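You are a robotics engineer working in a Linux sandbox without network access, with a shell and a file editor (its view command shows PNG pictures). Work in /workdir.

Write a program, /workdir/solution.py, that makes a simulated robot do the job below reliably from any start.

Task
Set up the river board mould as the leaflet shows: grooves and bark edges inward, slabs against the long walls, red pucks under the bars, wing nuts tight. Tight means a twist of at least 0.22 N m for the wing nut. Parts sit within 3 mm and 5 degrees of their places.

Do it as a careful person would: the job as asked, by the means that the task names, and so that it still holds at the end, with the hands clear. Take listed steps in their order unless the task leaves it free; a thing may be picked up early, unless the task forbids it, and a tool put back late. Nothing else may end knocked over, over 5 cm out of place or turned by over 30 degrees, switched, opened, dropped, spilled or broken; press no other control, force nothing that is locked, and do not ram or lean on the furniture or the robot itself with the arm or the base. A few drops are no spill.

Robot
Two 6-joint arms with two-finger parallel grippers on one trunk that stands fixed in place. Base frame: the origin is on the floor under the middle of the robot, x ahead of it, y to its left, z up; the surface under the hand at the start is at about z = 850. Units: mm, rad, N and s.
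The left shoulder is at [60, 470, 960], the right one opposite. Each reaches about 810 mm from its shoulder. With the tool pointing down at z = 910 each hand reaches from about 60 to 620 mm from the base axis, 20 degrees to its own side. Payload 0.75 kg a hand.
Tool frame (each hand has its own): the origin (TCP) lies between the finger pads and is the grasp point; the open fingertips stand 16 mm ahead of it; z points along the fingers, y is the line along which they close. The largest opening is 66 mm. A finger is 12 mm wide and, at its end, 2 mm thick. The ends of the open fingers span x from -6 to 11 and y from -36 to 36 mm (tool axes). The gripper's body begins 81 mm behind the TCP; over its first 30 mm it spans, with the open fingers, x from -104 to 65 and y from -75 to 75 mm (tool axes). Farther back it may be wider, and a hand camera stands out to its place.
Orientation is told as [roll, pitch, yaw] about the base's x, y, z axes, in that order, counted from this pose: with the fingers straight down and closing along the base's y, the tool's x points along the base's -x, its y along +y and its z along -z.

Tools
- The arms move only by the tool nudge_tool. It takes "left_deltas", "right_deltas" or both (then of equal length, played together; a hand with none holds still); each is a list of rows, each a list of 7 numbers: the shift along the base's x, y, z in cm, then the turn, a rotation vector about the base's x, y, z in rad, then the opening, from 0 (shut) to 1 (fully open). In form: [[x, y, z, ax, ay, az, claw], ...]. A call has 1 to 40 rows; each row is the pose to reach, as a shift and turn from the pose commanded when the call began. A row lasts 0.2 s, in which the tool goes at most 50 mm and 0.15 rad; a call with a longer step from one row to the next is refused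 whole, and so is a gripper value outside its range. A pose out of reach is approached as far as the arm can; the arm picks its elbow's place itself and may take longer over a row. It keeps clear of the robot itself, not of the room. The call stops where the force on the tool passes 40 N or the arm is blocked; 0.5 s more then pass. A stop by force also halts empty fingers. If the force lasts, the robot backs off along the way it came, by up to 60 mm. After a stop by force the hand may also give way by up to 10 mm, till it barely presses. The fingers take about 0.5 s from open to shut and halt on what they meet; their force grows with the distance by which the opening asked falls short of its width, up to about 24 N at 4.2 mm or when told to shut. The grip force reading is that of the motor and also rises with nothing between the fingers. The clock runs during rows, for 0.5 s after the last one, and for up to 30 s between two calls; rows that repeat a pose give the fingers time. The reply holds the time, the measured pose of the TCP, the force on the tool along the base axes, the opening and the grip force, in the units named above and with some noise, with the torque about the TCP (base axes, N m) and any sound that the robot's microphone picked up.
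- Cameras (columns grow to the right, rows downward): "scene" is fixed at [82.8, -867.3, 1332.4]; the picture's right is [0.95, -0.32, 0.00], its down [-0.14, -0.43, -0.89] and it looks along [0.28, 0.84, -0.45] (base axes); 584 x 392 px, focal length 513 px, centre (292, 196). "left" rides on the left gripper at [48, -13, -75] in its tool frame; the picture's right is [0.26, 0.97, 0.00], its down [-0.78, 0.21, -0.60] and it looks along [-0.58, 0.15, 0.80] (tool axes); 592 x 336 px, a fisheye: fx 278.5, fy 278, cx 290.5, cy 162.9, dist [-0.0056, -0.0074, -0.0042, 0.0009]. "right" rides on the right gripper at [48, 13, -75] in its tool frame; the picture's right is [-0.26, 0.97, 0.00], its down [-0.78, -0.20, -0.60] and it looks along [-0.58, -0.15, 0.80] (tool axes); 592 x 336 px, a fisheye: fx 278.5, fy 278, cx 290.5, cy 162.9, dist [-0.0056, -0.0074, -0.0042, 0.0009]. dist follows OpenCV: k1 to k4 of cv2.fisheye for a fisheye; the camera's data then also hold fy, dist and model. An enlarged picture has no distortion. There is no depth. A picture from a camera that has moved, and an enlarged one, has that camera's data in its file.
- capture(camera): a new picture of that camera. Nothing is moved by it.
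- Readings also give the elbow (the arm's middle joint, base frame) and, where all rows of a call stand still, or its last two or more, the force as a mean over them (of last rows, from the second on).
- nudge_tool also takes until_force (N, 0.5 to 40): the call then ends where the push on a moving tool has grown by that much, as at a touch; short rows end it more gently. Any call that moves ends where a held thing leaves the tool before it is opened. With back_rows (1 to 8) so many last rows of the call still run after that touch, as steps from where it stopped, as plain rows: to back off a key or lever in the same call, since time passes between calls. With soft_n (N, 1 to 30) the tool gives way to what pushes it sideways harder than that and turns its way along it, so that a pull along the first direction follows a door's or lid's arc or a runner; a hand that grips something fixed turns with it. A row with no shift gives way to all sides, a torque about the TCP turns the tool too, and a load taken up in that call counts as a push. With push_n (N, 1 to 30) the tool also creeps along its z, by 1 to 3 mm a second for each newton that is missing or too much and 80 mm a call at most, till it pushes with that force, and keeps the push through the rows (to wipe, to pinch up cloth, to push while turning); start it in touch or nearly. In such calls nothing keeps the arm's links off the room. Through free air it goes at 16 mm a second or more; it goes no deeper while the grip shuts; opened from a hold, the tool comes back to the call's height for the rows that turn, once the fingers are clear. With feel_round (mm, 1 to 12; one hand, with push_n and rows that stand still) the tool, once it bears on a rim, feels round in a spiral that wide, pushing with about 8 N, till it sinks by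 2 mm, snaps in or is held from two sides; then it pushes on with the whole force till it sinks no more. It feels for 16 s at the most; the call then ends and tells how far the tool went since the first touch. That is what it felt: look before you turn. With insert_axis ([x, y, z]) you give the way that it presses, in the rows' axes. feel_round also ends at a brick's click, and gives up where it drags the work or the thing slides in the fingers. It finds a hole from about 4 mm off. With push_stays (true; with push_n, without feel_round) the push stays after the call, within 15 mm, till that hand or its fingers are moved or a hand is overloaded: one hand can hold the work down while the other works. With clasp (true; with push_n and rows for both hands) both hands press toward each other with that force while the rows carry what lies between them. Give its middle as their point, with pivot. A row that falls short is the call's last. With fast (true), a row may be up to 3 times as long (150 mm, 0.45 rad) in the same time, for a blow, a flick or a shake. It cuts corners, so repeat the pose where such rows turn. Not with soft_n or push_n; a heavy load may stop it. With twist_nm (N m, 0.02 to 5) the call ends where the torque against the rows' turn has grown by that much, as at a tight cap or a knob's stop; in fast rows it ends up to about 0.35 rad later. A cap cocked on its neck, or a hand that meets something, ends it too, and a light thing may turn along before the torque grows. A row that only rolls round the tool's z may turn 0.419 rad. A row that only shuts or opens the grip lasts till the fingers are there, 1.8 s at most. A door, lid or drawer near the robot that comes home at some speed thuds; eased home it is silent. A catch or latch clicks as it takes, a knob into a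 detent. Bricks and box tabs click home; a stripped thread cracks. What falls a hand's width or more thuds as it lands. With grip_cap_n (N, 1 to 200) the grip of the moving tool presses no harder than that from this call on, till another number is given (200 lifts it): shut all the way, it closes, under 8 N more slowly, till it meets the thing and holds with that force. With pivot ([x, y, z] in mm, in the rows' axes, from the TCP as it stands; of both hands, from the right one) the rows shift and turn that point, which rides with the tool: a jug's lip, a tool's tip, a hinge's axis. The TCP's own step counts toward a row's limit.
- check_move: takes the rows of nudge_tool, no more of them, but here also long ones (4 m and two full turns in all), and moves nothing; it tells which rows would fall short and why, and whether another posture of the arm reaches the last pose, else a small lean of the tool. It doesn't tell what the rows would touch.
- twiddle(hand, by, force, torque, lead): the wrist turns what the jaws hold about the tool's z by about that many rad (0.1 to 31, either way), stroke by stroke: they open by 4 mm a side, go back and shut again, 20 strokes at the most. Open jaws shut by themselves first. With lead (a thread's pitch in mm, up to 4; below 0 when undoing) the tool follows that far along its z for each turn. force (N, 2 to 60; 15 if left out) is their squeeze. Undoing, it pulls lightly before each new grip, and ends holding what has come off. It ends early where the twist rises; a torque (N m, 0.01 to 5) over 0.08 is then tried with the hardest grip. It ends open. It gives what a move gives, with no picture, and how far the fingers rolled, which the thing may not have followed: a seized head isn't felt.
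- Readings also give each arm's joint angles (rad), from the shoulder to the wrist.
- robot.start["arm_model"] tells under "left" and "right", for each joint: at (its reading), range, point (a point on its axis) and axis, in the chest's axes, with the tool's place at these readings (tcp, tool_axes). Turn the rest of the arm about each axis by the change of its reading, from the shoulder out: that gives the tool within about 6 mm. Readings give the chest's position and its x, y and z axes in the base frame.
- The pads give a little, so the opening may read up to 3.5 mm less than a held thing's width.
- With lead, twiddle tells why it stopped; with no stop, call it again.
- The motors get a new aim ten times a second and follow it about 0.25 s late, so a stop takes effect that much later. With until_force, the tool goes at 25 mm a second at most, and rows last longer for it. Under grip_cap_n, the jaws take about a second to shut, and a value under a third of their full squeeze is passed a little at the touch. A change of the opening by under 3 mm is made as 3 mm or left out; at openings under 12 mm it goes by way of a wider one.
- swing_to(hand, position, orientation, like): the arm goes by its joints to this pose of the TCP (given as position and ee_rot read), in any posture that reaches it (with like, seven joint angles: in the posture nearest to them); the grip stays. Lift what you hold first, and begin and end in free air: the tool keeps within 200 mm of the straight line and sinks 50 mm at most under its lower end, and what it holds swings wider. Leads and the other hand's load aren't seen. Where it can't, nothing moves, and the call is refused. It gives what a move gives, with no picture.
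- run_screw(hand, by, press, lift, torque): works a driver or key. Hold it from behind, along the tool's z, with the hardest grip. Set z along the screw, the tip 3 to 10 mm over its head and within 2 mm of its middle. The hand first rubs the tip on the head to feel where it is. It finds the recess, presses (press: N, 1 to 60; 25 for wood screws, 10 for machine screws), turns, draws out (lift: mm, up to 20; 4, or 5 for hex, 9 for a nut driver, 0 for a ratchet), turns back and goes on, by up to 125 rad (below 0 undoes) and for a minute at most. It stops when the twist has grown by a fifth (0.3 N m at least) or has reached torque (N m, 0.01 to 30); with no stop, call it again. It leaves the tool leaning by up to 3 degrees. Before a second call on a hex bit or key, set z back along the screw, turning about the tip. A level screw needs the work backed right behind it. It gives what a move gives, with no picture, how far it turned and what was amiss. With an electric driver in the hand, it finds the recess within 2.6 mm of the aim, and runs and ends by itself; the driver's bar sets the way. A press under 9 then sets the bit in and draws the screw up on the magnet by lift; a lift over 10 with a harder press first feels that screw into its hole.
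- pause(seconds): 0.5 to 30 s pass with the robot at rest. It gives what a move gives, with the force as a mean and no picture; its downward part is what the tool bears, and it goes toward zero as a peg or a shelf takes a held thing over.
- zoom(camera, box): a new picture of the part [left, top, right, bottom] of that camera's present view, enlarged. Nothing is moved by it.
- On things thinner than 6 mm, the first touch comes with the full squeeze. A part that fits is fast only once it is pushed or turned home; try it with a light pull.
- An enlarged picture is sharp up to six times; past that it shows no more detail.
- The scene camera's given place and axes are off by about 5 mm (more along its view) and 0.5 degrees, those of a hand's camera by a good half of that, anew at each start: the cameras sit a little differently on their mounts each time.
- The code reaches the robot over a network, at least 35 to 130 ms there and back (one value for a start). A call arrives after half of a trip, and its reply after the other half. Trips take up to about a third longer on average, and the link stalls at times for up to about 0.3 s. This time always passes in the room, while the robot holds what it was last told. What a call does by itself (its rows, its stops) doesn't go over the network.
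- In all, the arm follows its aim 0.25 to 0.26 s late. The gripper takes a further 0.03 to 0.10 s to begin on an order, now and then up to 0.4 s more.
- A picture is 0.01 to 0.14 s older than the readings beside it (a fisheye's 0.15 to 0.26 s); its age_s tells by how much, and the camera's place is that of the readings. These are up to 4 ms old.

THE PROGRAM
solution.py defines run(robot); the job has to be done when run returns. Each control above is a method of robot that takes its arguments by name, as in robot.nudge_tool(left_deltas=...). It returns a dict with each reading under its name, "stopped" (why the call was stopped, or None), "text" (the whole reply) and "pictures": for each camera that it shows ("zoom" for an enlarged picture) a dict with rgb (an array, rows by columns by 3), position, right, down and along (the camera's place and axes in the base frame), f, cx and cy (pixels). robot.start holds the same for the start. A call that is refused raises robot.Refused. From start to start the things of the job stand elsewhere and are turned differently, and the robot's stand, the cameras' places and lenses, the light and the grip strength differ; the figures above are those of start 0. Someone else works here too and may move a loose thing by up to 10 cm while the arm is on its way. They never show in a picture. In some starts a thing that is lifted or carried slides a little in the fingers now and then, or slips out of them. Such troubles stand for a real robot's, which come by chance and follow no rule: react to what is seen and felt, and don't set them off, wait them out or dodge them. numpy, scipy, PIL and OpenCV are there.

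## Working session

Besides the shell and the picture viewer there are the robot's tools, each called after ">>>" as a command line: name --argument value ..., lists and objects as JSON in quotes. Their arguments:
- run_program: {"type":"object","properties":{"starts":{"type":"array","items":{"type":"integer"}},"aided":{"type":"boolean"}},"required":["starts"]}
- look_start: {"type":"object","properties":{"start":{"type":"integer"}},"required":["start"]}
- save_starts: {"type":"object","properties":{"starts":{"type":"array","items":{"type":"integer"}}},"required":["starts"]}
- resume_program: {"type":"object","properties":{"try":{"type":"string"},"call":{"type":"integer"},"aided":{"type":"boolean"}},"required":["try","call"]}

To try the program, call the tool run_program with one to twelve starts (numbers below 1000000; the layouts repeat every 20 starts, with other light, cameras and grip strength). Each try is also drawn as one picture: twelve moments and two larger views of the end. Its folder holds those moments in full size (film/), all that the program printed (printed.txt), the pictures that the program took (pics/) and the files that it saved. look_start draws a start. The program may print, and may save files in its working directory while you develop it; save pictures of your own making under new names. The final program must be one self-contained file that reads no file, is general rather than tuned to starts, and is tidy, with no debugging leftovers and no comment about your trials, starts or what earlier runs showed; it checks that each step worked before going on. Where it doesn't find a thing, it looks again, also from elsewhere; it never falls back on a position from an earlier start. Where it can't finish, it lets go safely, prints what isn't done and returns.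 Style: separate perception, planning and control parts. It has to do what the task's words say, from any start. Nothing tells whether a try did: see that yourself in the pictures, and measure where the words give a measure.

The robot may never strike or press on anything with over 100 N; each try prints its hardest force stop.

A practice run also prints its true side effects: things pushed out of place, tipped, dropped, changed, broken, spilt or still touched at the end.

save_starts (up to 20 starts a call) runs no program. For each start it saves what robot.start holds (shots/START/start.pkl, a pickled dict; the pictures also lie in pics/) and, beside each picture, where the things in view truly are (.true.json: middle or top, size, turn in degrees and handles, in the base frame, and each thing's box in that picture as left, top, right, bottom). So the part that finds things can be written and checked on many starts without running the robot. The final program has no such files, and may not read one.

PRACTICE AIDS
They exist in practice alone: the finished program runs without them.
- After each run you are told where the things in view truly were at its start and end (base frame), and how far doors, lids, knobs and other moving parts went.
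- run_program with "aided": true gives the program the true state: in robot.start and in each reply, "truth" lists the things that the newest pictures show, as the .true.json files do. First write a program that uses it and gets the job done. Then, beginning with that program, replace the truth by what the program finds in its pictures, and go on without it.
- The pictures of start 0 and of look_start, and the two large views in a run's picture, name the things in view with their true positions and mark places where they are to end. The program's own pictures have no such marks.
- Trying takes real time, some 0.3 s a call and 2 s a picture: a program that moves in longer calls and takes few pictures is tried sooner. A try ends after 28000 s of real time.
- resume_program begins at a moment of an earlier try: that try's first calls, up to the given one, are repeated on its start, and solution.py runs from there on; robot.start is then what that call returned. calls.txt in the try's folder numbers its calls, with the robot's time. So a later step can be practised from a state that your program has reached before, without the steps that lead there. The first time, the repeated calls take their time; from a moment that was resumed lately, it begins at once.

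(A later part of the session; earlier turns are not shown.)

```bash
cd /workdir && cat src/f_scene.py src/g_search.py
```

```text
from e_arm import *
# ======================================================================================
# Perception 2: one Kalman filter over the errors of both arms and the poses of all parts
# ======================================================================================


class Hand:
    """Where an arm's tool and camera truly are: its chain, corrected by estimated errors."""

    JOINT, BASE, WRIST, MOUNT, DRIFT = (slice(a, b) for a, b in ((0, 22), (22, 25), (25, 31), (31, 37), (37, 43)))
    DRIFT_SPREAD = spread(0.35, 0.1)
    PRIOR = block_diag(np.diag((np.r_[1, 1, 1, 2.5, 2.5, 2.5, [0.25] * 6, 0.1, 0.2, 0.4, 0.4, 0.08, 0.15, 0.6, 0.6,
                                      0.25, 0.25] * DEG) ** 2),
                       np.eye(3) * 3.0 ** 2, spread(1.5, 1.0), spread(2.5, 0.3), DRIFT_SPREAD)

    def __init__(self, start, name):
        self.name, self.chain = name, Chain(start, name)
        self.errors = np.zeros(len(self.PRIOR))
        self.given_mount = inv(pose_from_readings(start, name)) @ pose_from_picture(start['pictures'][name])
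        self.lens = start['pictures'][name]
        self.part = None
        self.read(start)
        self.drift_angles = self.angles

    def read(self, readings):
        self.angles = self.chain.angles_from(readings)
        self.opening = readings[self.name + '_width']

    def shift(self, step):
        self.errors = self.errors + step

    def _torques(self, frames, mass, centre, last=5):
        _, points, axes = frames
        return (np.cross(centre[..., None, :] - points, -EZ) * axes).sum(-1) * (np.arange(6) <= last) * mass * 0.00981

    def own_torques(self, angles):
        """What the arm's own weight does to each joint, roughly, in N m."""
        T, points, _ = frames = self.chain.frames(angles)
        return self._torques(frames, 0.8, points[..., 1:3, :].mean(-2), 1) + self._torques(frames, 0.8, points[..., 2:5:2, :].mean(-2), 2) \
            + self._torques(frames, 0.9, apply(T, (-10, 0, -110)))

    def load_torques(self, angles):
        """What the weight of the held part does to each joint, in N m."""
        if not self.part:
            return np.zeros(angles.shape)
        frames = self.chain.frames(angles)
        return self._torques(frames, self.part.kind.mass, apply(frames[0] @ self.part.grip, self.part.shape.centre))

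    def _joint_terms(self, angles):
        """What the joints' errors grow with: offsets, angles, own weight, the load, and play in the wrist."""
        own, load = self.own_torques(angles), self.load_torques(angles)
        causes = [(np.ones(angles.shape), 0, 6), (angles - self.chain.home, 0, 6), (own - [0, 6, 4, 0, 0, 0], 1, 5), (load, 1, 5),
                  (np.tanh((own + load) / 0.1), 3, 5)]
        return np.concatenate([(size[..., None] * np.eye(6))[..., first:end] for size, first, end in causes], -1)

    def fade(self, angles):
        """How much of the error that the last picture left unexplained still holds at these angles."""
        return np.exp(-np.linalg.norm(angles - self.drift_angles, axis=-1) / 0.5)

    def tool_at(self, angles):
        T = self.chain.forward(angles + self._joint_terms(angles) @ self.errors[self.JOINT])
        T = T @ stepped(np.eye(4), self.errors[self.WRIST])
        return stepped(shifted(T, self.errors[self.BASE]), np.multiply.outer(self.fade(angles), self.errors[self.DRIFT]))

    def tool_rates(self, angles):
        terms = self._joint_terms(angles)
        joints = self.chain.jacobian(angles + terms @ self.errors[self.JOINT]) @ terms
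        return np.c_[joints, np.eye(6, 3), own_axes(self.tool_at(angles)), np.zeros((6, 6)), np.eye(6) * self.fade(angles)]

    def angles_for(self, T):
        """The joint readings at which the tool is truly at T."""
        angles = self.chain.inverse(T)
        for _ in range(3):
            angles = self.chain.inverse(T @ inv(self.tool_at(angles)) @ self.chain.forward(angles))
        return angles

    @property
    def tool(self):
        return self.tool_at(self.angles)

    @property
    def mount(self):
        return stepped(self.given_mount, self.errors[self.MOUNT])

    def gripper(self, T=None, opening=None):
        opening = self.opening if opening is None else opening
        return Body('gripper', gripper_shape(round(max(opening, 0), 1)), self.tool if T is None else T)


class Part(Body):
    """A thing of the kit. While a hand holds it, grip is its pose in that tool's frame. Once it is
    in its place, it goes wherever its base goes."""

    def __init__(self, kind, T):
        super().__init__(kind.name, kind.shape, T)
        self.kind, self.hand, self.grip, self.base, self.place = kind, None, None, None, None

    def shift(self, step):
        if self.hand:
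            self.grip = stepped(self.grip, step)
        else:
            self.T = stepped(self.T, step)


class Shot(View):
    """A picture of a hand's camera, with the joint angles at which it was taken."""

    def __init__(self, hand, picture):
        super().__init__(picture, Frame(np.eye(4)))
        self.hand, self.opening = hand, hand.opening
        self.angles = hand.angles = hand.chain.inverse(pose_from_picture(picture) @ inv(hand.given_mount))
        self.refresh()

    def refresh(self):
        tool = self.hand.tool_at(self.angles)
        self.camera.T = tool @ self.hand.mount
        self.screens = [self.hand.gripper(tool, self.opening)]
        return self


class Scene:
    def __init__(self, start):
        self.blocks, self.covariance = {}, np.zeros((0, 0))
        self.hands = [Hand(start, name) for name in ('left', 'right')]
        for hand in self.hands:
            self.reset(hand, Hand.PRIOR)
        self.parts = []

    def reset(self, thing, covariance):
        """Forget what was known about a thing's error, or take a new thing in."""
        if thing not in self.blocks:
            self.blocks[thing] = slice(len(self.covariance), len(self.covariance) + len(covariance))
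            self.covariance = block_diag(self.covariance, covariance)
        block = self.blocks[thing]
        self.covariance[block], self.covariance[:, block] = 0, 0
        self.covariance[block, block] = covariance

    def loosen(self, part, covariance, pivot=None):
        """Allow for an unknown step of a part about a pivot, told in the tool's frame if it is held."""
        arm = np.eye(6) if pivot is None else lever(pivot, (part.grip if part.hand else part.T)[:3, 3])
        self.covariance[self.blocks[part], self.blocks[part]] += arm @ covariance @ arm.T

    def loosen_hand(self, hand, covariance):
        self._renew_drift(hand)
        self.covariance[self._drift_block(hand), self._drift_block(hand)] += covariance

    def add(self, part, covariance):
        self.parts.append(part)
        self.reset(part, covariance)
        return part

    def _tool_rates(self, hand, origin):
        rates = np.zeros((6, len(self.covariance)))
        rates[:, self.blocks[hand]] = lever(hand.tool[:3, 3], origin) @ hand.tool_rates(hand.angles)
        return rates

    def _part_rates(self, part):
        rates = self._tool_rates(part.hand, part.at) if part.hand else np.zeros((6, len(self.covariance)))
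        rates[:, self.blocks[part]] = own_axes(part.hand.tool) if part.hand else np.eye(6)
        if part.base:
            rates[:, self.blocks[part.base]] = lever(part.base.at, part.at)
        return rates

    def _redefine(self, part, rates):
        change = np.eye(len(self.covariance))
        change[self.blocks[part]] = rates
        self.covariance = change @ self.covariance @ change.T

    def attach(self, part, hand, grip):
        part.hand, part.grip, part.base, part.place, hand.part = hand, grip, None, None, part
        self.reset(part, spread(0.01, 0.01))
        self.follow_hands()

    def detach(self, part):
        self.follow_hands()
        self._redefine(part, self._part_rates(part))
        part.hand.part = None
        part.hand = part.grip = None

    def set_level(self, part, T):
        """Take it as known that a part has the height and the tilt of T."""
        centre = apply(part.T, part.shape.centre)
        part.T = turned(part.T, rot_between(part.T[:3, :3] @ T[2, :3], EZ), centre)
        part.T = lifted(part.T, apply(T, part.shape.centre)[2] - centre[2])
        rates = np.zeros((6, len(self.covariance)))
        rates[:, self.blocks[part]] = np.diag([1, 1, 0, 0, 0, 1])
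        self._redefine(part, rates)
        self.loosen(part, spread([0, 0, 0.3], [0.15, 0.15, 0]))

    def fix(self, part, base, place, T, play):
        """Take it that a part has been put in a place on its base: at T, give or take the play."""
        part.base, part.place, part.T = base, place, T
        self.reset(part, spread([play, play, 0.25], [0.1, 0.1, 60 * play / part.shape.radius]))

    def free(self, part):
        self._redefine(part, self._part_rates(part))
        part.base = part.place = None

    def remove(self, part):
        if part.hand:
            self.detach(part)
        self.parts.remove(part)

    def follow_hands(self):
        for hand in self.hands:
            if hand.part:
                hand.part.T = hand.tool @ hand.part.grip

    def _drift_block(self, hand):
        return slice(self.blocks[hand].start + Hand.DRIFT.start, self.blocks[hand].start + Hand.DRIFT.stop)

    def _renew_drift(self, hand):
        fade, block = hand.fade(hand.angles), self._drift_block(hand)
        self.covariance[block] *= fade
        self.covariance[:, block] *= fade
        self.covariance[block, block] += (1 - fade ** 2) * Hand.DRIFT_SPREAD
        hand.errors[Hand.DRIFT] *= fade
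        hand.drift_angles = hand.angles

    def catch_up(self, shot):
        """Allow for the hand's way since its last picture. Returns the covariance."""
        self._renew_drift(shot.hand)
        self.follow_hands()
        return self.covariance

    def fit(self, shot, parts=None, fingers=False, wide=False):
        """Fit a shot to the parts and the fingers. Nothing changes until the fit is accepted."""
        hand = shot.hand
        present, hand.angles = hand.angles, shot.angles
        self.catch_up(shot)
        shot.refresh()
        parts = [p for p in (self.parts if parts is None else parts) if shot.shows(apply(p.T, p.shape.cloud)).any()]
        twins = [Body(p.name, p.shape, p.T) for p in parts]
        rates = [self._tool_rates(hand, shot.eye)] + [self._part_rates(p) for p in parts]
        start = self.blocks[hand].start
        rates[0][:, start + Hand.MOUNT.start:start + Hand.MOUNT.stop] = own_axes(hand.tool)
        if fingers:
            twins.append(shot.screens.pop())
            rates.append(self._tool_rates(hand, twins[-1].at))
        rates = np.vstack(rates)
        flaws = block_diag(spread(0.02, 0.01), *[spread(0.12, 0.12 / max(b.shape.radius, 20) / DEG) for b in twins])
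        fit = Fit([shot], twins, [shot.camera, *twins], rates @ self.covariance @ rates.T + flaws,
                  [p for p in self.parts if p not in parts])
        fit.gain, fit.twins = self.covariance @ rates.T @ fit.stiffness, dict(zip(parts, twins))
        hand.angles = present
        return (fit.hunt() if wide else fit).settle()

    def accept(self, fit, trust=True):
        """Take a fit's steps over. Without trust they only give a better start for the next fit."""
        change = fit.gain @ fit.strayed()
        for thing, block in self.blocks.items():
            thing.shift(change[block])
        for part in self.parts:
            if part.base:
                part.shift(lever(part.base.at, part.at) @ change[self.blocks[part.base]])
        if trust:
            self.covariance -= fit.gain @ (fit.covariance - np.linalg.inv(fit.information)) @ fit.gain.T
            self.covariance = (self.covariance + self.covariance.T) / 2
        self.follow_hands()
from f_scene import *
# ======================================================================================
# Perception 3: finding parts without knowing where they lie
# ======================================================================================


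def board_colour(shots):
    """The middling colour of the wood that fills most of the pictures."""
    pixels = np.vstack([shot.image[::6, ::6].reshape(-1, 3) for shot in shots])
    wooden = (warmth(pixels) > 0.14) & (redness(pixels) < 0.15) & (pixels[:, 0] > 90)
    return np.median(pixels[wooden], 0) if wooden.sum() > 50 else np.array([185.0, 155, 110])


def colour_match(look, rgb, wood):
    """How well colours suit a material, from 0 to 1, in light that gives the board the colour wood."""
    warm, red, bright = warmth(rgb) - warmth(wood), redness(rgb) - redness(wood), rgb.mean(-1) / wood.mean()
    grey = ramp(-warm, 0.06, 0.13)
    return {DARK: grey * ramp(-bright, -0.8, -0.6),
            WHITE: grey * ramp(bright, 0.6, 0.9),
            METAL: grey * ramp(bright, 0.2, 0.35),
            MIRROR: np.maximum(grey, ramp(-bright, -0.75, -0.55) * ramp(-red, -0.1, -0.05)) * ramp(bright, 0.12, 0.25),
            RED: ramp(red, 0.18, 0.3),
            WALNUT: ramp(-bright, -0.8, -0.65) * ramp(red, 0.01, 0.06) * ramp(-red, -0.3, -0.2),
            ASH: ramp(bright, 0.7, 0.9) * (1 - grey)}[look]


class Overhead:
    """Shots redrawn as seen from straight above at one height: their edges and how well their colour suits a look."""

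    DIRECTIONS = 12

    def __init__(self, shots, z, region, margin, cell, look, covers=()):
        self.low, self.cell, self.z = region[:, :2].min(0) - margin, cell, z
        xs, ys = np.meshgrid(*(np.arange(a, b, cell) for a, b in zip(self.low, region.max(0)[:2] + margin)))
        outline = cv2.convexHull(np.rint((region[:, :2] - self.low) / cell).astype(np.int32))
        self.within = cv2.fillConvexPoly(np.zeros(xs.shape, np.float32), outline, 1)
        points = np.dstack([xs, ys, np.full(xs.shape, z)])
        self.seen, sums = np.zeros(xs.shape), np.zeros((*xs.shape, 3))
        for shot in shots:
            seen = shot.shows(points)
            if not seen.any():
                continue
            sparse = points[::3, ::3]
            hidden = shot.hidden(sparse.reshape(-1, 3), covers).reshape(sparse.shape[:2]).astype(np.uint8)
            seen &= cv2.dilate(hidden, np.ones((3, 3))).repeat(3, 0).repeat(3, 1)[:len(xs), :xs.shape[1]] == 0
            rgb = shot.colours(shot.project(points)[0])
            dx, dy = (cv2.Sobel(np.sqrt(rgb + 10), -1, *order, scale=1 / 4) for order in ((1, 0), (0, 1)))
            energy = (dx * dx + dy * dy).sum(-1) + 0.6
            weight = seen * ((shot.eye[2] - z) / np.linalg.norm(points - shot.eye, axis=-1)) ** 6
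            sums += weight[..., None] * np.dstack([(dx * dx - dy * dy).sum(-1) / energy, 2 * (dx * dy).sum(-1) / energy,
                                                   colour_match(look, rgb, board_colour([shot]))])
            self.seen += weight
        means = (sums / (self.seen[..., None] + 0.01)).astype(np.float32)
        unseen = (0.01 / (self.seen + 0.01)).astype(np.float32)
        doubled = 2 * np.pi * np.arange(self.DIRECTIONS) / self.DIRECTIONS
        self.edges = [np.maximum(means[..., 0] * np.cos(a) + means[..., 1] * np.sin(a), 0).astype(np.float32) + 0.25 * unseen
                      for a in doubled]
        self.colour = means[..., 2] + 0.4 * unseen

    def soften(self, tolerance):
        """Let edges count that lie up to tolerance beside their place."""
        size = 2 * round(tolerance / self.cell) + 1
        self.edges = [cv2.blur(cv2.dilate(layer, np.ones((size, size))), (size, size)) for layer in self.edges]
        return self

    def spots(self, most, apart):
        """Places of the right colour with edges in all directions."""
        def blurred(layer):
            return cv2.GaussianBlur(layer.astype(np.float32) * (self.seen > 0.02), (0, 0), 7 / self.cell)

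        score = np.min([blurred(layer) for layer in self.edges], 0) * (0.1 + blurred(self.colour)) * self.within
        found = []
        for _ in range(most):
            y, x = np.unravel_index(score.argmax(), score.shape)
            found.append(np.array([*(self.low + np.array([x, y]) * self.cell), self.z]))
            cv2.circle(score, (int(x), int(y)), round(apart / self.cell), 0, -1)
        return found

    def sweep(self, templates, most, apart):
        """The best places of templates. Each is a pose at x = y = 0, the points and normals of its
        outline, and points inside. Returns scores and poses, with the best first."""
        pad = int(max(np.abs(t[1]).max() for t in templates) / self.cell) + 2
        *edges, colour = (np.pad(layer, pad) for layer in (*self.edges, self.colour))
        rows, columns = self.colour.shape

        def mean(layers, points):
            total = np.zeros((rows, columns), np.float32)
            for layer, (x, y) in zip(layers, np.rint(points / self.cell).astype(int) + pad):
                total += layer[y:y + rows, x:x + columns]
            return total / len(points)

        best, which = np.zeros((rows, columns), np.float32), np.zeros((rows, columns), int)
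        for index, (_, outline, normals, inside) in enumerate(templates):
            bins = np.rint(np.arctan2(normals[:, 1], normals[:, 0]) / np.pi * self.DIRECTIONS).astype(int)
            score = mean([edges[b % self.DIRECTIONS] for b in bins], outline) * mean(itertools.repeat(colour), inside)
            which[score > best] = index
            best = np.maximum(best, score)
        best *= self.within
        found = []
        for _ in range(most):
            y, x = np.unravel_index(best.argmax(), best.shape)
            found.append((float(best[y, x]), shifted(templates[which[y, x]][0], [*(self.low + np.array([x, y]) * self.cell), 0])))
            cv2.circle(best, (int(x), int(y)), round(apart / self.cell), 0, -1)
        return found


def spread_out(points, count):
    """Indices of some points that lie far from each other."""
    chosen, distance = [0], np.linalg.norm(points - points[0], axis=1)
    while len(chosen) < min(count, len(points)):
        chosen.append(int(distance.argmax()))
        distance = np.minimum(distance, np.linalg.norm(points - points[chosen[-1]], axis=1))
    return chosen


def top_templates(shape, rest, yaws):
    """Templates of the top face of a shape that rests at the pose rest."""
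    height = np.sort(apply(rest, shape.samples[:, :3])[:, 2])[-len(shape.samples) // 4]
    seen = shape.seen_from(apply(inv(rest), [0, 0, 1e5]))
    points, normals = apply(rest, seen[:, :3]), seen[:, 6:9] @ rest[:3, :3].T
    top = np.abs(points[:, 2] - height) < 1
    points, normals = points[top], normals[top]
    some = spread_out(np.c_[points[:, :2] / np.ptp(points[:, :2], axis=0) ** 0.5, normals[:, :2]], 56)
    low, high = points.min(0), points.max(0)
    grid = np.array([[x, y, height - 1] for x in np.linspace(low[0], high[0], 12)[1:-1]
                     for y in np.linspace(low[1], high[1], 12)[1:-1]])
    grid = grid[np.min([solid.distance(apply(inv(rest), grid)) for solid in shape.solids], 0) < -0.5]
    grid = grid[spread_out(grid, 20)]
    turns = [pose(R=rot_z(yaw)) for yaw in yaws]
    return height, [(turn @ rest, *(apply(turn, p)[:, :2] for p in (points[some], normals[some], grid))) for turn in turns]


def best_shots(shots, point, count):
    """The shots that see a point from nearest and steepest."""
    seeing = [s for s in shots if s.shows(point, 25) and not s.hidden(point[None])[0]]
    return sorted(seeing, key=lambda s: norm(s.eye - point) ** 3 / s.focal / (s.eye[2] - point[2]) ** 2)[:count]


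def evenly_supported(fit, body):
    """The share of a body's edges that the pictures bear out, with a say for the short ones too."""
    hits, directions = [], []
    for edges in fit.edges:
        mine = edges.owner == edges.bodies.index(body)
        hits.append(np.minimum(edges.matched(edges.linearised([])[0], 1.5)[1][mine] / 0.5, 1))
        directions.append(np.abs(edges.tangents[mine]) @ (np.ptp(body.shape.corners, axis=0) > 100))
    if sum(map(len, hits)) < 12:
        return 0.0
    hits, lengthwise = np.concatenate(hits), np.concatenate(directions) > 0.7
    return float(np.mean([hits[group].mean() for group in (lengthwise, ~lengthwise) if group.any()]))


def tried(kind, T, shots, others, tilt):
    """A guess of a part's pose, settled on the shots that see it best, and how well they bear it out."""
    body = Body(kind.name, kind.shape, T)
    centre = apply(T, kind.shape.centre)
    covariance = lever(centre, body.at) @ spread([2.5, 2.5, 0.7 + min(tilt, 4) / 2], [tilt, tilt, 150 / kind.shape.radius + 1]) \
        @ lever(centre, body.at).T
    fit = Fit(best_shots(shots, centre, 4), [body], [body], covariance, others, 3.5 if kind is NUT else 5.0).hunt(300).settle()
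    if tilt < 1:
        body.T = pose([*body.at[:2], T[2, 3]], rot_z(heading(body.T[:3, 0])))
    return evenly_supported(fit, body), body


def flat_guesses(kind, shots, region, levels, covers, most):
    """Poses in which a part with a flat top may lie on one of the levels, with a rough score."""
    cell = 2.5 if kind.shape.radius > 50 else 1.5
    count = int(kind.period * kind.shape.radius / (1.8 * cell)) + 1
    found = []
    for R, z in itertools.product(kind.rests, levels):
        height, templates = top_templates(kind.shape, kind.resting(R, z), np.arange(count) * kind.period / count)
        found += Overhead(shots, height, region, kind.shape.radius * 0.6, cell, kind.look, covers).soften(cell).sweep(templates, most, 15)
    return sorted(found, key=lambda item: -item[0])[:most + len(levels)]


def sighted_template(shape, rest, eye, z):
    """The template of a shape at the pose rest, as the eye sees it against the level z."""
    def cast(points):
        return (eye + (points - eye) * (z - eye[2]) / (points[:, 2:] - eye[2]))[:, :2]

    local_eye = apply(inv(rest), eye)
    seen = shape.seen_from(local_eye, rest[2, :3])[::2]
    seen = seen[~np.any([solid.hides(local_eye, seen[:, :3], -0.4) for solid in shape.solids], 0)]
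    points, ahead, inside = (cast(apply(rest, seen[:, :3] + step)) for step in (0, seen[:, 3:6], -1.5 * unit(seen[:, 6:9])))
    return rest, points, unit((ahead - points)[:, ::-1] * [1, -1]), inside[::3]


def nut_guesses(kind, shots, region, levels, covers, most):
    """Poses in which a wing nut may stand or lie: grey spots with edges in all directions are tried."""
    found = []
    for z in levels:
        overhead = Overhead(shots, z + 10, region, 20, 1.5, kind.look, covers)
        spots = [spot for spot in overhead.spots(most + 8, 22)
                 if all(solid.distance(apply(inv(body.T), spot)) > 2 for body in covers for solid in body.shape.solids)]
        for spot in spots[:most]:
            for shot in best_shots(shots, spot, 1):
                eye = shot.eye - [*spot[:2], 0]
                near = Overhead([shot], spot[2], circle(24, 8, spot[:2]), 25, 1.0, kind.look).soften(1.0)
                for R in kind.rests:
                    yaws = np.arange(0, np.pi if R is UPRIGHT else 2 * np.pi, 10 * DEG)
                    found += near.sweep([sighted_template(kind.shape, kind.resting(rot_z(yaw) @ R, z), eye, spot[2])
                                         for yaw in yaws], 2, 14)
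    found.sort(key=lambda item: -item[0])
    return [(score, T) for i, (score, T) in enumerate(found)
            if all(norm(step_between(T, other)[:3]) > 4 for _, other in found[:i])][:2 * most]


def seek(kind, shots, region, levels, others, count):
    """Up to count parts of a kind that the shots show within a region, apart from the other bodies."""
    guesses = (nut_guesses if kind is NUT else flat_guesses)(kind, shots, region, levels, others if kind is NUT else [], count + 3)
    results = []
    for score, T in guesses:
        if all(clearance(Body(kind.name, kind.shape, T), other, 0) > -6 for other in others):
            tilt = 4 if kind is END or T[2, 2] < 0.5 else 0.5
            results.append((score, *tried(kind, T, shots, others, tilt)))
    found = []
    for score, support, body in sorted(results, key=lambda result: -result[1] * result[0] ** 0.5):
        ok = len(found) < count and support > 0.5 and all(clearance(body, other, 0) > -3 for other in [*others, *found]) \
            and all(norm((body.at - other.at)[:2]) > 12 for other in [*others, *found] if other.shape is kind.shape)
        trace('   seek', kind.name, '*' if ok else ' ', round(score, 2), round(support, 2), apply(body.T, kind.shape.centre).round(0), round(heading(body.T[:3, 0]) / DEG), round(angle_between(body.T[:3, 2], EZ) / DEG))
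        if ok:
            found.append(body)
    return found


def find_plate(shots):
    """The mould's frame, roughly, with its y pointing away from the robot."""
    rest = pose((0, 0, TABLE_Z + BOARD_THICKNESS + PLATE_HEIGHT))
    height, templates = top_templates(BASE_PLATE.shape, rest, np.arange(-180, 0, 4) * DEG)
    return Overhead(shots, height, rectangle(400, 440) + [420, 0], 170, 5, DARK).soften(8).sweep(templates, 1, 60)[0]


def learn(scene, shot, parts=None, fingers=False, wide=True, least=0.45):
    """Update the scene from a shot, if the fit is borne out. Returns the fit, or None."""
    fit = scene.fit(shot, parts, fingers, wide)
    support, count = fit.support()
    trace('   learn', shot.hand.name, round(support, 2), count, (fit.strayed()[:6] * [1, 1, 1, 57, 57, 57]).round(1))
    if support < least or count < 25:
        return None
    scene.accept(fit)
    return fit


def resting_spread(part):
    """How far off a part that was just found may be: most are known to lie flat on the board."""
    centre = apply(part.T, part.shape.centre)
    loose = part.kind is END or part.T[2, 2] < 0.5
    covariance = spread([4, 4, 3 if loose else 0.15], [4 if loose else 0.05] * 2 + [200 / part.shape.radius])
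    return lever(centre, part.at) @ covariance @ lever(centre, part.at).T
```

```bash
cd /workdir && cat src/h_space.py src/i_plan.py
```

```text
from g_search import *
# ======================================================================================
# Planning 1: free space, reach, routes and places to look from
# ======================================================================================

BOARD_TOP, TABLE_TOP = -PLATE_HEIGHT, -PLATE_HEIGHT - BOARD_THICKNESS
FURNITURE = solid_shape(box_corners(*BOARD, (TABLE_TOP, BOARD_TOP)))
KEEP_OUT = solid_shape(np.vstack([box_corners((-200, 300), (256, 520), (TABLE_TOP,)), box_corners((-200, 300), (405, 520), (300,))]),
                       box_corners((610, 800), (-150, 400), (TABLE_TOP, 150)), box_corners((-950, -770), (-150, 400), (TABLE_TOP, 150)))


class Relief:
    """The height of the table and all that stands on it, on a grid."""

    CELL, LOW, SIZE = 1.5, np.array([90.0, -850.0]), (480, 1200)

    def __init__(self, mould, bodies):
        self.heights = np.full(self.SIZE, mould[2, 3] + TABLE_TOP, np.float32)
        self.grown = {0: self.heights}
        for shape, T in [(FURNITURE, mould), (KEEP_OUT, mould), *((body.shape, body.T) for body in bodies)]:
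            for solid in shape.solids:
                self._draw(solid, T)

    def _cells(self, points):
        return np.array([np.clip((points[..., i] - self.LOW[i]) / self.CELL + 0.5, 0, self.SIZE[i] - 1).astype(np.int32) for i in (0, 1)])

    def _draw(self, solid, T):
        corners = apply(T, solid.corners)
        low, high = self._cells(corners.min(0)), self._cells(corners.max(0)) + 1
        xs, ys = ((np.arange(a, b) * self.CELL + start).astype(np.float32) for a, b, start in zip(low, high, self.LOW))
        xs, normals = xs[:, None], solid.normals @ T[:3, :3].T
        inside = functools.reduce(np.logical_and, (a * xs + c < 0.3 - b * ys for a, b, c in ConvexHull(corners[:, :2]).equations.tolist()))
        tops = ((d - a * xs - b * ys) / c for a, b, c, d in np.c_[normals, solid.offsets + normals @ T[:3, 3]].tolist() if c > 0.2)
        window = self.heights[low[0]:high[0], low[1]:high[1]]
        np.maximum(window, functools.reduce(np.minimum, tops), out=window, where=inside)

    def at(self, points, margin=0):
        """The greatest height within margin of each point."""
        if margin not in self.grown:
            size = 2 * round(margin / self.CELL) + 1
            self.grown[margin] = cv2.dilate(self.heights, cv2.getStructuringElement(cv2.MORPH_ELLIPSE, (size, size)))
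        return self.grown[margin][tuple(self._cells(points))]

    def rise(self, points, margin):
        """How far each cloud of points has to rise to be over all that lies within margin of it."""
        return (self.at(points, margin) - points[..., 2]).max(-1)


@functools.lru_cache(maxsize=None)
def gripper_clouds(opening):
    """Points on the fingers, and on the rest of the gripper."""
    solids = [*gripper_shape(opening).solids, Solid(CAMERA_BODY)]
    fingers = np.vstack([solid.surface_points(6.0) for solid in solids[0:3:2]])
    rest = np.vstack([solid.surface_points(14.0) for solid in [solids[1], *solids[3:]]])
    return thinned(fingers, 2.0), thinned(rest[rest[:, 2] > -170], 7.0)


def tool_cloud(hand, opening=None):
    """Points on the gripper and on what it holds, in the tool's frame."""
    held = [apply(hand.part.grip, hand.part.shape.cloud)] if hand.part else []
    return np.vstack([*gripper_clouds(round(max(hand.opening if opening is None else opening, 0))), *held])


def strain(chain, angles):
    """A cost of postures that grows towards the arm's limits, and is infinite at them."""
    room = np.minimum(angles - chain.limits[0], chain.limits[1] - angles)
    cost = (np.maximum(1 - room / [0.3, 0.3, 0.45, 0.3, 0.3, 0.4], 0) ** 2 * [1, 1, 3, 1, 1, 1]).sum(-1)
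    return np.where((room > [0.03, 0.03, 0.08, 0.03, 0.03, 0.1]).all(-1), cost, np.inf)


def raised_angles(hand, angles, heights):
    """Joint angles that hold the tool so much higher, and nearer to the shoulder where it is out of reach."""
    chain = hand.chain
    T = lifted(chain.forward(angles), heights)
    wrist = chain.wrist(T)
    reach = np.maximum(np.linalg.norm(chain.wrist(chain.forward(angles)), axis=-1), sum(chain.lengths[1:3]) - 10)
    share = np.sqrt(np.maximum(reach ** 2 - wrist[..., 2] ** 2, 1)) / np.linalg.norm(wrist[..., :2], axis=-1)
    raised = chain.inverse(shifted(T, wrist * [1, 1, 0] * (np.minimum(share, 1)[..., None] - 1)))
    return np.clip(angles + wrap(raised - angles), *chain.limits)


def arched(heights):
    """The lowest arch that lies over a row of heights."""
    stations = np.arange(len(heights))
    points = np.vstack([np.c_[stations, heights], [[0, -1], [stations[-1], -1]]])
    corners = np.sort(ConvexHull(points).vertices)[:-2]
    return np.interp(stations, corners, heights[corners])


def route(hand, relief, goal, cloud, margin=18, gap=22):
    """A path of joint angles to the goal that arches over everything on the way."""
    direct = np.linspace(hand.angles, goal, int(np.abs(goal - hand.angles) @ [35, 35, 25, 12, 12, 9]) + 3)
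    heights = np.zeros(len(direct))
    for _ in range(3):
        rise = relief.rise(apply(hand.tool_at(raised_angles(hand, direct, heights)), cloud), margin)
        heights = arched(np.clip(heights + rise + gap, heights, 250))
    return [*raised_angles(hand, direct, heights), goal]


def viewpoints(hand, target, distance, yaw=None):
    """Joint angles from which the camera sees the target clear of the fingers, the best first.
    Steep views are preferred, and the tool's yaw is to be near the given one."""
    radial = heading(target - hand.chain.shoulder)
    turns, leans = np.meshgrid(np.arange(-165, 166, 15) * DEG, np.arange(-20, 61, 5) * DEG)
    turns, leans = turns.ravel(), leans.ravel()
    R = rot_z(radial) @ axis_turns(1, -leans) @ axis_turns(2, turns) @ TOOL_DOWN
    sight = R @ hand.mount[:3, :3] @ unit([0, -0.3, 1])
    angles = hand.chain.inverse(pose(target - sight * distance - R @ hand.mount[:3, 3], R))
    wanted = radial + wrap(-hand.angles[5]) if yaw is None else yaw
    cost = 4 * np.arccos(-sight[:, 2]) ** 2 + strain(hand.chain, angles) \
        + np.abs(wrap(radial + turns - wanted)) * (0.3 if yaw is None else 3)
    return [angles[i] for i in np.argsort(cost) if np.isfinite(cost[i])]


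def lookout(hand, tool, targets):
    """A pose of the loaded tool near the given one, from which its camera sees past the load to the targets."""
    view = View(hand.lens, Frame(np.eye(4)))
    points = (targets[:, None] + box_corners((-7, 0, 7), (-7, 0, 7), (0, -8))).reshape(-1, 3)
    reach = np.linspace(-1, 1, 7) * (60 if hand.part.shape.radius > 50 else 30)
    shifts = box_corners(reach, reach, (0, 25))
    costs = np.linalg.norm(shifts, axis=1) / 120 + strain(hand.chain, hand.angles_for(shifted(tool, shifts))) / 4
    for i, T in enumerate(shifted(tool, shifts)):
        view.camera.T, view.screens = T @ hand.mount, [hand.gripper(T), Body('load', hand.part.shape, T @ hand.part.grip, 2)]
        seen = (view.shows(points, 8) & ~view.hidden(points)).reshape(len(targets), -1).mean(1)
        costs[i] -= seen.max() + seen.mean()
    return shifted(tool, shifts[costs.argmin()]) if np.isfinite(costs.min()) else tool
from h_space import *
# ======================================================================================
# Planning 2: where each part belongs, and the grasps and stopovers that take it there
# ======================================================================================

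FLIPPED, ON_END = rot(EX * np.pi), rot(EY * np.pi / 2)
SLAB_Y = STUD_Y - LONG_WALL[1] / 2 - SLAB_BACK
SLAB_GAP = 23.0
BAR_TOP = LONG_WALL[2] + BAR[2]
NUT_START = STUD_TOP - 9.0


def alike(kind, T, period=None):
    """The poses in which a part looks the same as at T."""
    turns = [rot_z(yaw) for yaw in np.arange(0, 2 * np.pi - 0.01, period or kind.period or 15 * DEG)]
    if kind in (END, CLAMP):
        turns += [R @ FLIPPED for R in turns]
    return T[..., None, :, :] @ np.array([turned(np.eye(4), R, kind.shape.centre * EZ) for R in turns])


class Place:
    """Where a part belongs in the mould's frame. It is set down at the offset from there, straight
    down from the height entry."""

    def __init__(self, kind, position, yaw, entry, offset=(0, 0, 0)):
        self.kind, self.T, self.entry, self.offset = kind, pose(position, rot_z(yaw)), entry, np.array(offset, float)

    def poses(self, mould):
        """All poses that the part may be set down in."""
        return alike(self.kind, mould @ shifted(self.T, self.offset), 15 * DEG if self.kind is NUT else None)


def leaflet():
    """The places to fill, step by step."""
    sides, corners = (-1, 1), list(itertools.product((-1, 1), (1, -1)))
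    return [[Place(LONG, (0, y * STUD_Y, 0), np.pi * (y > 0), STUD_TOP) for y in sides],
            [Place(END, (x * (GROOVE[0] + GROOVE[1]) / 2, 0, 0), np.pi / 2, LONG_WALL[2]) for x in sides],
            [Place(kind, (0, y * SLAB_Y, 0), np.pi * (y > 0), END_WALL[2], (0, -y * SLAB_GAP, 0))
             for kind, y in ((WALNUT_SLAB, -1), (ASH_SLAB, 1))],
            [Place(PUCK, (x * STUD_X, y * PUCK_Y, SLAB_HEIGHT), 0, 10) for x, y in corners],
            [Place(CLAMP, (x * STUD_X, 0, LONG_WALL[2]), np.pi / 2, STUD_TOP - LONG_WALL[2]) for x in sides],
            [Place(WASHER, (x * STUD_X, y * STUD_Y, BAR_TOP), 0, STUD_TOP - BAR_TOP) for x, y in corners],
            [Place(NUT, (x * STUD_X, y * STUD_Y, BAR_TOP + WASHER_HEIGHT), 0, STUD_TOP - NUT_START,
                   (0, 0, NUT_START - BAR_TOP - WASHER_HEIGHT)) for x, y in corners]]


def pinches(kind):
    """The ways to pinch a part: the point between the pads, the line along which they close, the
    width there, and how far the fingertips reach past the point."""
    if kind is LONG:
        return [((x, 0, 28), EY, LONG_WALL[1], 8) for x in range(-60, 61, 15)]
    if kind is END:
        return [((x, 0, 20), axis, width, 4) for x in (-55, -25, 0, 25, 55) for axis, width in ((EY, END_WALL[1]), (EZ, END_WALL[2]))]
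    if kind in (ASH_SLAB, WALNUT_SLAB):
        widths = ASH_WIDTHS if kind is ASH_SLAB else WALNUT_WIDTHS
        xs = np.linspace(-SLAB_LENGTH / 2, SLAB_LENGTH / 2, len(widths))
        return [((xs[i], widths[i] / 2 - SLAB_BACK, 17), EY, widths[i], 5) for i in range(5, len(widths) - 5)
                if abs(widths[i + 1] - widths[i - 1]) < 3]
    if kind is CLAMP:
        return [((x, 0, 8), EY, BAR[1], 4) for x in range(0, 46, 15)]
    if kind is NUT:
        return [((0, 0, 6.5), EY, 2 * HUB_RADIUS, 3.5), ((0, 0, 16), EX, 2 * WING[2][0], 4)]
    radius, height = (PUCK_RADIUS, PUCK_HEIGHT) if kind is PUCK else (WASHER_RADIUS, WASHER_HEIGHT)
    return [((0, 0, height / 2), EY, 2 * radius, 3.5)]


@functools.lru_cache(maxsize=None)
class Grasps:
    """The tool's poses in a part's frame, with the point and width pinched and a cost for the twist in the grip."""

    def __init__(self, kind):
        rows = []
        leans = range(-180, 180, 15) if kind is END else range(-60, 61, 5) if kind is NUT else range(-40, 41, 5)
        for (point, closing, width, sink), side, lean in itertools.product(pinches(kind), (1, -1) if kind.period == 2 * np.pi or kind is CLAMP else (1,), leans):
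            z = rot(closing * lean * DEG) @ (-EY if closing[2] else -EZ)
            R = np.c_[np.cross(side * closing, z), side * closing, z]
            T = pose(point - R @ (TIP - [0.3, 0, sink]), R)
            body = apply(T, gripper_clouds(round(width))[1])
            if min(solid.distance(body).min() for solid in kind.shape.solids) > 4:
                rows.append((T, point, width, 2 * (kind.mass * point[0] / 16) ** 2 + (point[0] / 100) ** 2 + 3 * (kind is NUT and width > 20)))
        self.poses, self.points, self.widths, self.costs = map(np.array, zip(*rows))


def lean_cost(tool_z, tool_x):
    """Steep tools and steep views from the camera are preferred."""
    lean, sight = (np.arccos(np.clip(-v[..., 2], -1, 1)) for v in (tool_z, 0.9 * tool_z - 0.436 * tool_x))
    return np.where(lean < 62 * DEG, 2 * lean ** 2 + sight ** 2, np.inf)


def fitting(relief, kind, tools, openings):
    """How well open grippers fit in among the things: a cost, and how far each has to rise to clear the support."""
    costs, lifts = np.zeros(len(tools)), np.zeros(len(tools))
    openings = np.minimum(np.rint(openings), FULL_OPENING)
    for opening in np.unique(openings):
        some = openings == opening
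        fingers, body = (apply(tools[some], cloud) for cloud in gripper_clouds(opening))
        lift = np.maximum(relief.rise(fingers, 1.5) + (0 if kind is WASHER else 2), 0)
        tight = 0.5 * (relief.rise(fingers, 3) > lift + 1) + 0.4 * (relief.rise(fingers, 6) > lift + 1) \
            + 1.0 * (relief.rise(body, 12) + 12 > lift)
        costs[some] = np.where((lift < 6) & (relief.rise(body, 6) + 5 < lift), tight + 0.05 * lift, np.inf)
        lifts[some] = lift
    return costs, lifts


def tool_costs(hand, relief, kind, tools, entry, openings):
    """What it costs a hand to come straight down from the height entry to each of the poses, and the rises."""
    costs, lifts = lean_cost(tools[:, :3, 2], tools[:, :3, 0]), np.zeros(len(tools))
    costs[np.linalg.norm(hand.chain.wrist(tools), axis=1) > sum(hand.chain.lengths[1:3]) + 15] = np.inf
    some = np.isfinite(costs)
    if some.any():
        costs[some] += np.maximum(*(strain(hand.chain, hand.angles_for(lifted(tools[some], height))) for height in (0, entry)))
        some = np.isfinite(costs)
        tight, lifts[some] = fitting(relief, kind, tools[some], openings[some])
        costs[some] += tight
    return costs, lifts


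class Options:
    """What each hand's grasps cost on a part, with the tool's poses and openings. Of the part's
    poses, the skews about its length and the gaps beside it, the best one counts."""

    def __init__(self, hands, relief, kind, poses, entry, gaps, skews=(0,)):
        grasps, tried = Grasps(kind), []
        count = len(grasps.costs)
        for skew, (rank, gap) in itertools.product(skews, enumerate(gaps)):
            tools = (poses[:, None] @ turned(grasps.poses, rot(EX * skew), grasps.points.mean(0))).reshape(-1, 4, 4)
            openings = np.tile(np.minimum(grasps.widths + 2 * gap + 45 * abs(skew), FULL_OPENING), len(poses))
            extra = np.where(np.abs(poses[:, 2, :3] @ grasps.poses[:, :3, 1].T) < 0.15, grasps.costs, np.inf).ravel() \
                + 10 * skew ** 2 + 0.3 * bool(skew) + 0.6 * rank
            tried.append((tools, openings, extra))
        tools, openings, extra = map(np.concatenate, zip(*tried))
        some, rows = np.isfinite(extra), []
        for hand in hands:
            costs, lifts = extra.copy(), np.zeros(len(extra))
            more, lifts[some] = tool_costs(hand, relief, kind, tools[some], entry, openings[some])
            costs[some] += more
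            best = costs.reshape(-1, count).argmin(0) * count + np.arange(count)
            rows.append((costs[best], lifted(tools[best], lifts[best]), openings[best], poses[best // count % len(poses)]))
        self.costs, self.tools, self.openings, self.poses = map(np.concatenate, zip(*rows))


def least_costs(hands, kind, poses):
    """Lower bounds of the costs of all grasps, for each of many sets of poses."""
    grasps = Grasps(kind)
    xs, ys, zs = (np.einsum('paij,gj->pagi', poses[..., :3, :3], grasps.poses[:, :3, i]).astype(np.float32) for i in range(3))
    costs, bounds = np.where(np.abs(ys[..., 2]) < 0.15, grasps.costs + lean_cost(zs, xs), np.inf), []
    for hand in hands:
        wrists = apply(poses, apply(grasps.poses, [0, 0, -hand.chain.lengths[5]])) - hand.chain.shoulder
        spare = sum(hand.chain.lengths[1:3]) - np.linalg.norm(wrists, axis=-1)
        bounds.append((costs + np.where(spare > 3, 2 * np.maximum(1 - spare / 35, 0) ** 2, np.inf)).min(1))
    return np.hstack(bounds)


def stopovers(mould, part, relief, support):
    """Poses in which a part can be put down for a while, on the board or on what is already in place."""
    kind = part.kind
    rests = [UPRIGHT] + [ON_END] * bool(kind is END and abs(part.T[2, 1]) > 0.7)
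    spots = box_corners((-330, -230, -110, -40, 0, 40, 110, 230, 280, 330), (-85, -47, 0, 47), (0,))
    grid = box_corners(np.linspace(-1, 1, 41 if kind.shape.radius > 50 else 9), np.linspace(-1, 1, 9), (0,))
    frames = (mould @ pose(spots[:, None], axis_turns(2, np.arange(0, kind.period + 0.01 - 15 * DEG * bool(kind.period), 15 * DEG)))).reshape(-1, 4, 4)
    corners = (grid[:, None, :2] * box_corners((-1, 1), (-1, 1), (0,))[:, :2]).min(-1) > (0.45 if kind.shape.radius > 50 else 0.9)
    found = []
    for R in rests:
        footprints = apply(frames, grid * (np.ptp(kind.shape.corners @ R.T, axis=0) / 2 + (5 if R is UPRIGHT else 18)))
        borne = support.at(footprints) > relief.at(footprints, 6).max(1)[:, None] - 0.9
        steady = (borne[..., None] & corners).any(1).all(1)
        found += [lifted(frame @ kind.resting(R, 0), np.median(support.at(points)[bears]) - frame[2, 3])
                  for frame, points, bears in zip(frames[steady], footprints[steady], borne[steady])]
    return np.array(found).reshape(-1, 4, 4)


class Move:
    """One hand picks a part up and puts it down in a place, or else at a stopover."""

    def __init__(self, part, hands, start, choice, place, stopover, cost):
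        grasps = Grasps(part.kind)
        h, g = divmod(choice, len(grasps.costs))
        self.part, self.hand, self.place, self.stopover, self.cost = part, hands[h], place, stopover, cost
        self.opening, self.width = start.openings[choice], grasps.widths[g]
        self.grasp = inv(part.T) @ start.tools[choice]
        labels = inv(part.T) @ start.poses[choice]
        self.point, self.closing = apply(labels, grasps.points[g]), labels[:3, :3] @ grasps.poses[g, :3, 1]


class Planner:
    """Finds the first move of the cheapest way, by at most two stopovers, from a part's pose to one of the places."""

    STOPOVER = 5.0

    def __init__(self, scene, plate, kind, places):
        self.scene, self.mould, self.kind, self.hands, self.places = scene, plate.T, kind, scene.hands, places
        self.fixed = [plate] + [p for p in scene.parts if p.place]
        self.parts = [p for p in scene.parts if p.kind is kind and not p.place]
        relief = Relief(self.mould, [p for p in scene.parts if p not in self.parts])
        self.ends = np.array([self._end_costs(relief, place) for place in places])

    def _end_costs(self, relief, place):
        costs = Options(self.hands, relief, self.kind, place.poses(self.mould), place.entry + 8, (3,)).costs
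        if self.kind is NUT:
            grasps = Grasps(NUT)
            costs += np.tile(np.where(grasps.widths < 20, 8 * np.arccos(-grasps.poses[:, 2, 2]) ** 2, np.inf), len(self.hands))
        return costs

    def _start(self, relief, part):
        skews = np.arange(-24, 25, 8) * DEG if self.kind is LONG and part.T[2, 2] > 0.9 else (0,)
        return Options(self.hands, relief, self.kind, alike(self.kind, part.T), 25, (7, 4), skews)

    def _direct(self, part, start):
        totals = self.ends + start.costs
        place, choice = np.unravel_index(totals.argmin(), totals.shape)
        return Move(part, self.hands, start, choice, self.places[place], None, totals.min())

    def _by_stopover(self, part, start, limit):
        """The best move to a stopover, if the whole way costs less than the limit. Stopovers are
        rated by lower bounds, and checked in full only when they are on the best way."""
        relief = Relief(self.mould, [p for p in self.scene.parts if p is not part])
        poses = alike(self.kind, stopovers(self.mould, part, relief, Relief(self.mould, self.fixed)))
        costs, checked, last = least_costs(self.hands, self.kind, poses), np.zeros(len(poses), bool), self.ends.min(0)
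        while len(poses):
            one = (costs + last).min(1) + self.STOPOVER
            onward = costs + one[:, None]
            two = (costs + onward.min(0)).min(1) + self.STOPOVER
            totals = (costs + start.costs).min(1) + np.minimum(one, two)
            first = totals.argmin()
            if totals[first] >= limit:
                break
            needed = [first] + [(onward + costs[first]).min(1).argmin()] * bool(two[first] < one[first])
            if checked[needed].all():
                return Move(part, self.hands, start, (costs[first] + start.costs).argmin(), None, poses[first, 0], totals[first])
            for i in needed:
                if not checked[i]:
                    exact = Options(self.hands, relief, self.kind, poses[i], 25, (7,)).costs
                    costs[i], checked[i] = np.maximum(exact - 0.5, costs[i]), True
        return None

    def next_move(self):
        """The move to make next, or None if no part can be brought to a place."""
        relief, starts, best = Relief(self.mould, self.scene.parts), {}, None
        for part in sorted(self.parts, key=lambda part: norm(part.at - self.mould[:3, 3])):
            starts[part] = self._start(relief, part)
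            move = self._direct(part, starts[part])
            best = move if best is None or move.cost < best.cost else best
            if best.cost < self.ends.min() + 1.5:
                break
        for part, start in sorted(starts.items(), key=lambda item: item[1].costs.min()):
            if start.costs.min() + self.ends.min() + self.STOPOVER + 2 < best.cost:
                best = self._by_stopover(part, start, best.cost - 1) or best
        return best if best and np.isfinite(best.cost) else None


def best_release(hand, relief, poses, entry):
    """Of the poses for the held part, the one that suits the hand best, and its cost."""
    tools = poses @ inv(hand.part.grip)
    costs = tool_costs(hand, relief, hand.part.kind, tools, entry, np.full(len(tools), hand.opening + 5))[0]
    return poses[costs.argmin()], costs.min()


# How parts are led in. A row gives the shift along and across the part, the height of its lowest edge's middle over
# the entry, and the degrees by which its leading end and its leading side dip. The arm gives way to what the part meets.
SPIRAL = [(r * np.cos(a), r * np.sin(a), -7, 0, 0) for r, a in zip(np.linspace(1.5, 4.5, 25), np.arange(25) * np.pi / 4)]
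ONTO_STUDS = [(0, 0, 3, 0, 0), *SPIRAL, (0, 0, -9, 0, 0)]
INTO_GROOVES = [(-2.5, -3, 6, 1.5, 12), (-2.5, -3, -6, 1.5, 12), (3.5, -3, -6, 1.5, 12), (2, -3, -8, -0.5, 12),
                (0.5, 4, -10, 0, 12), (0, 1.5, -15, 0, 5), (0, 0, -20, 0, 0)]
BETWEEN_WALLS = [(-4, 0, 10, 2.5, 0), (-4, 0, -3, 2.5, 0), (4, 0, -3, 2.5, 0), (2.5, 0, -12, 0, 0), (0, 0, -20, 0, 0)]


class Way:
    """How a kind of part goes into its place: the rows that lead it in, how closely it has to start,
    how far from its middle the points lie that have to meet the mould, and its play once it is in."""

    def __init__(self, rows, tolerance, reach, play):
        self.rows, self.tolerance, self.play = np.array(rows, float), tolerance, play
        self.keys = np.array([[-reach, 0, 0], [reach, 0, 0]], float)

    def poses(self, kind, T, ends=1, sides=1):
        """The part's poses on the way, where T is its pose at the entry."""
        along = T[:3, 0] * ends
        across = np.cross(EZ, along) * sides
        foot = apply(T, kind.shape.centre) - EZ * np.ptp(kind.shape.corners[:, 2]) / 2
        edge = foot + across * np.ptp(kind.shape.corners[:, 1]) / 2
        return np.array([shifted(turned(T, rot(np.cross(EZ, along * pitch + across * roll) * DEG), edge), along * x + across * y + EZ * z)
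                         for x, y, z, pitch, roll in self.rows])


WAYS = {LONG: Way(ONTO_STUDS, 0.9, STUD_X, 0.4), END: Way(INTO_GROOVES, 1.4, END_WALL[0] / 2, 0.5),
        ASH_SLAB: Way(BETWEEN_WALLS, 2.0, SLAB_LENGTH / 2, 1.5), WALNUT_SLAB: Way(BETWEEN_WALLS, 2.0, SLAB_LENGTH / 2, 1.5),
        PUCK: Way([(0, 0, -7, 0, 0)], 0.9, 0, 1.2), CLAMP: Way(ONTO_STUDS, 1.1, STUD_Y, 0.6),
        WASHER: Way(ONTO_STUDS, 0.7, 0, 0.4), NUT: Way(ONTO_STUDS, 0.7, 0, 0.3)}
```

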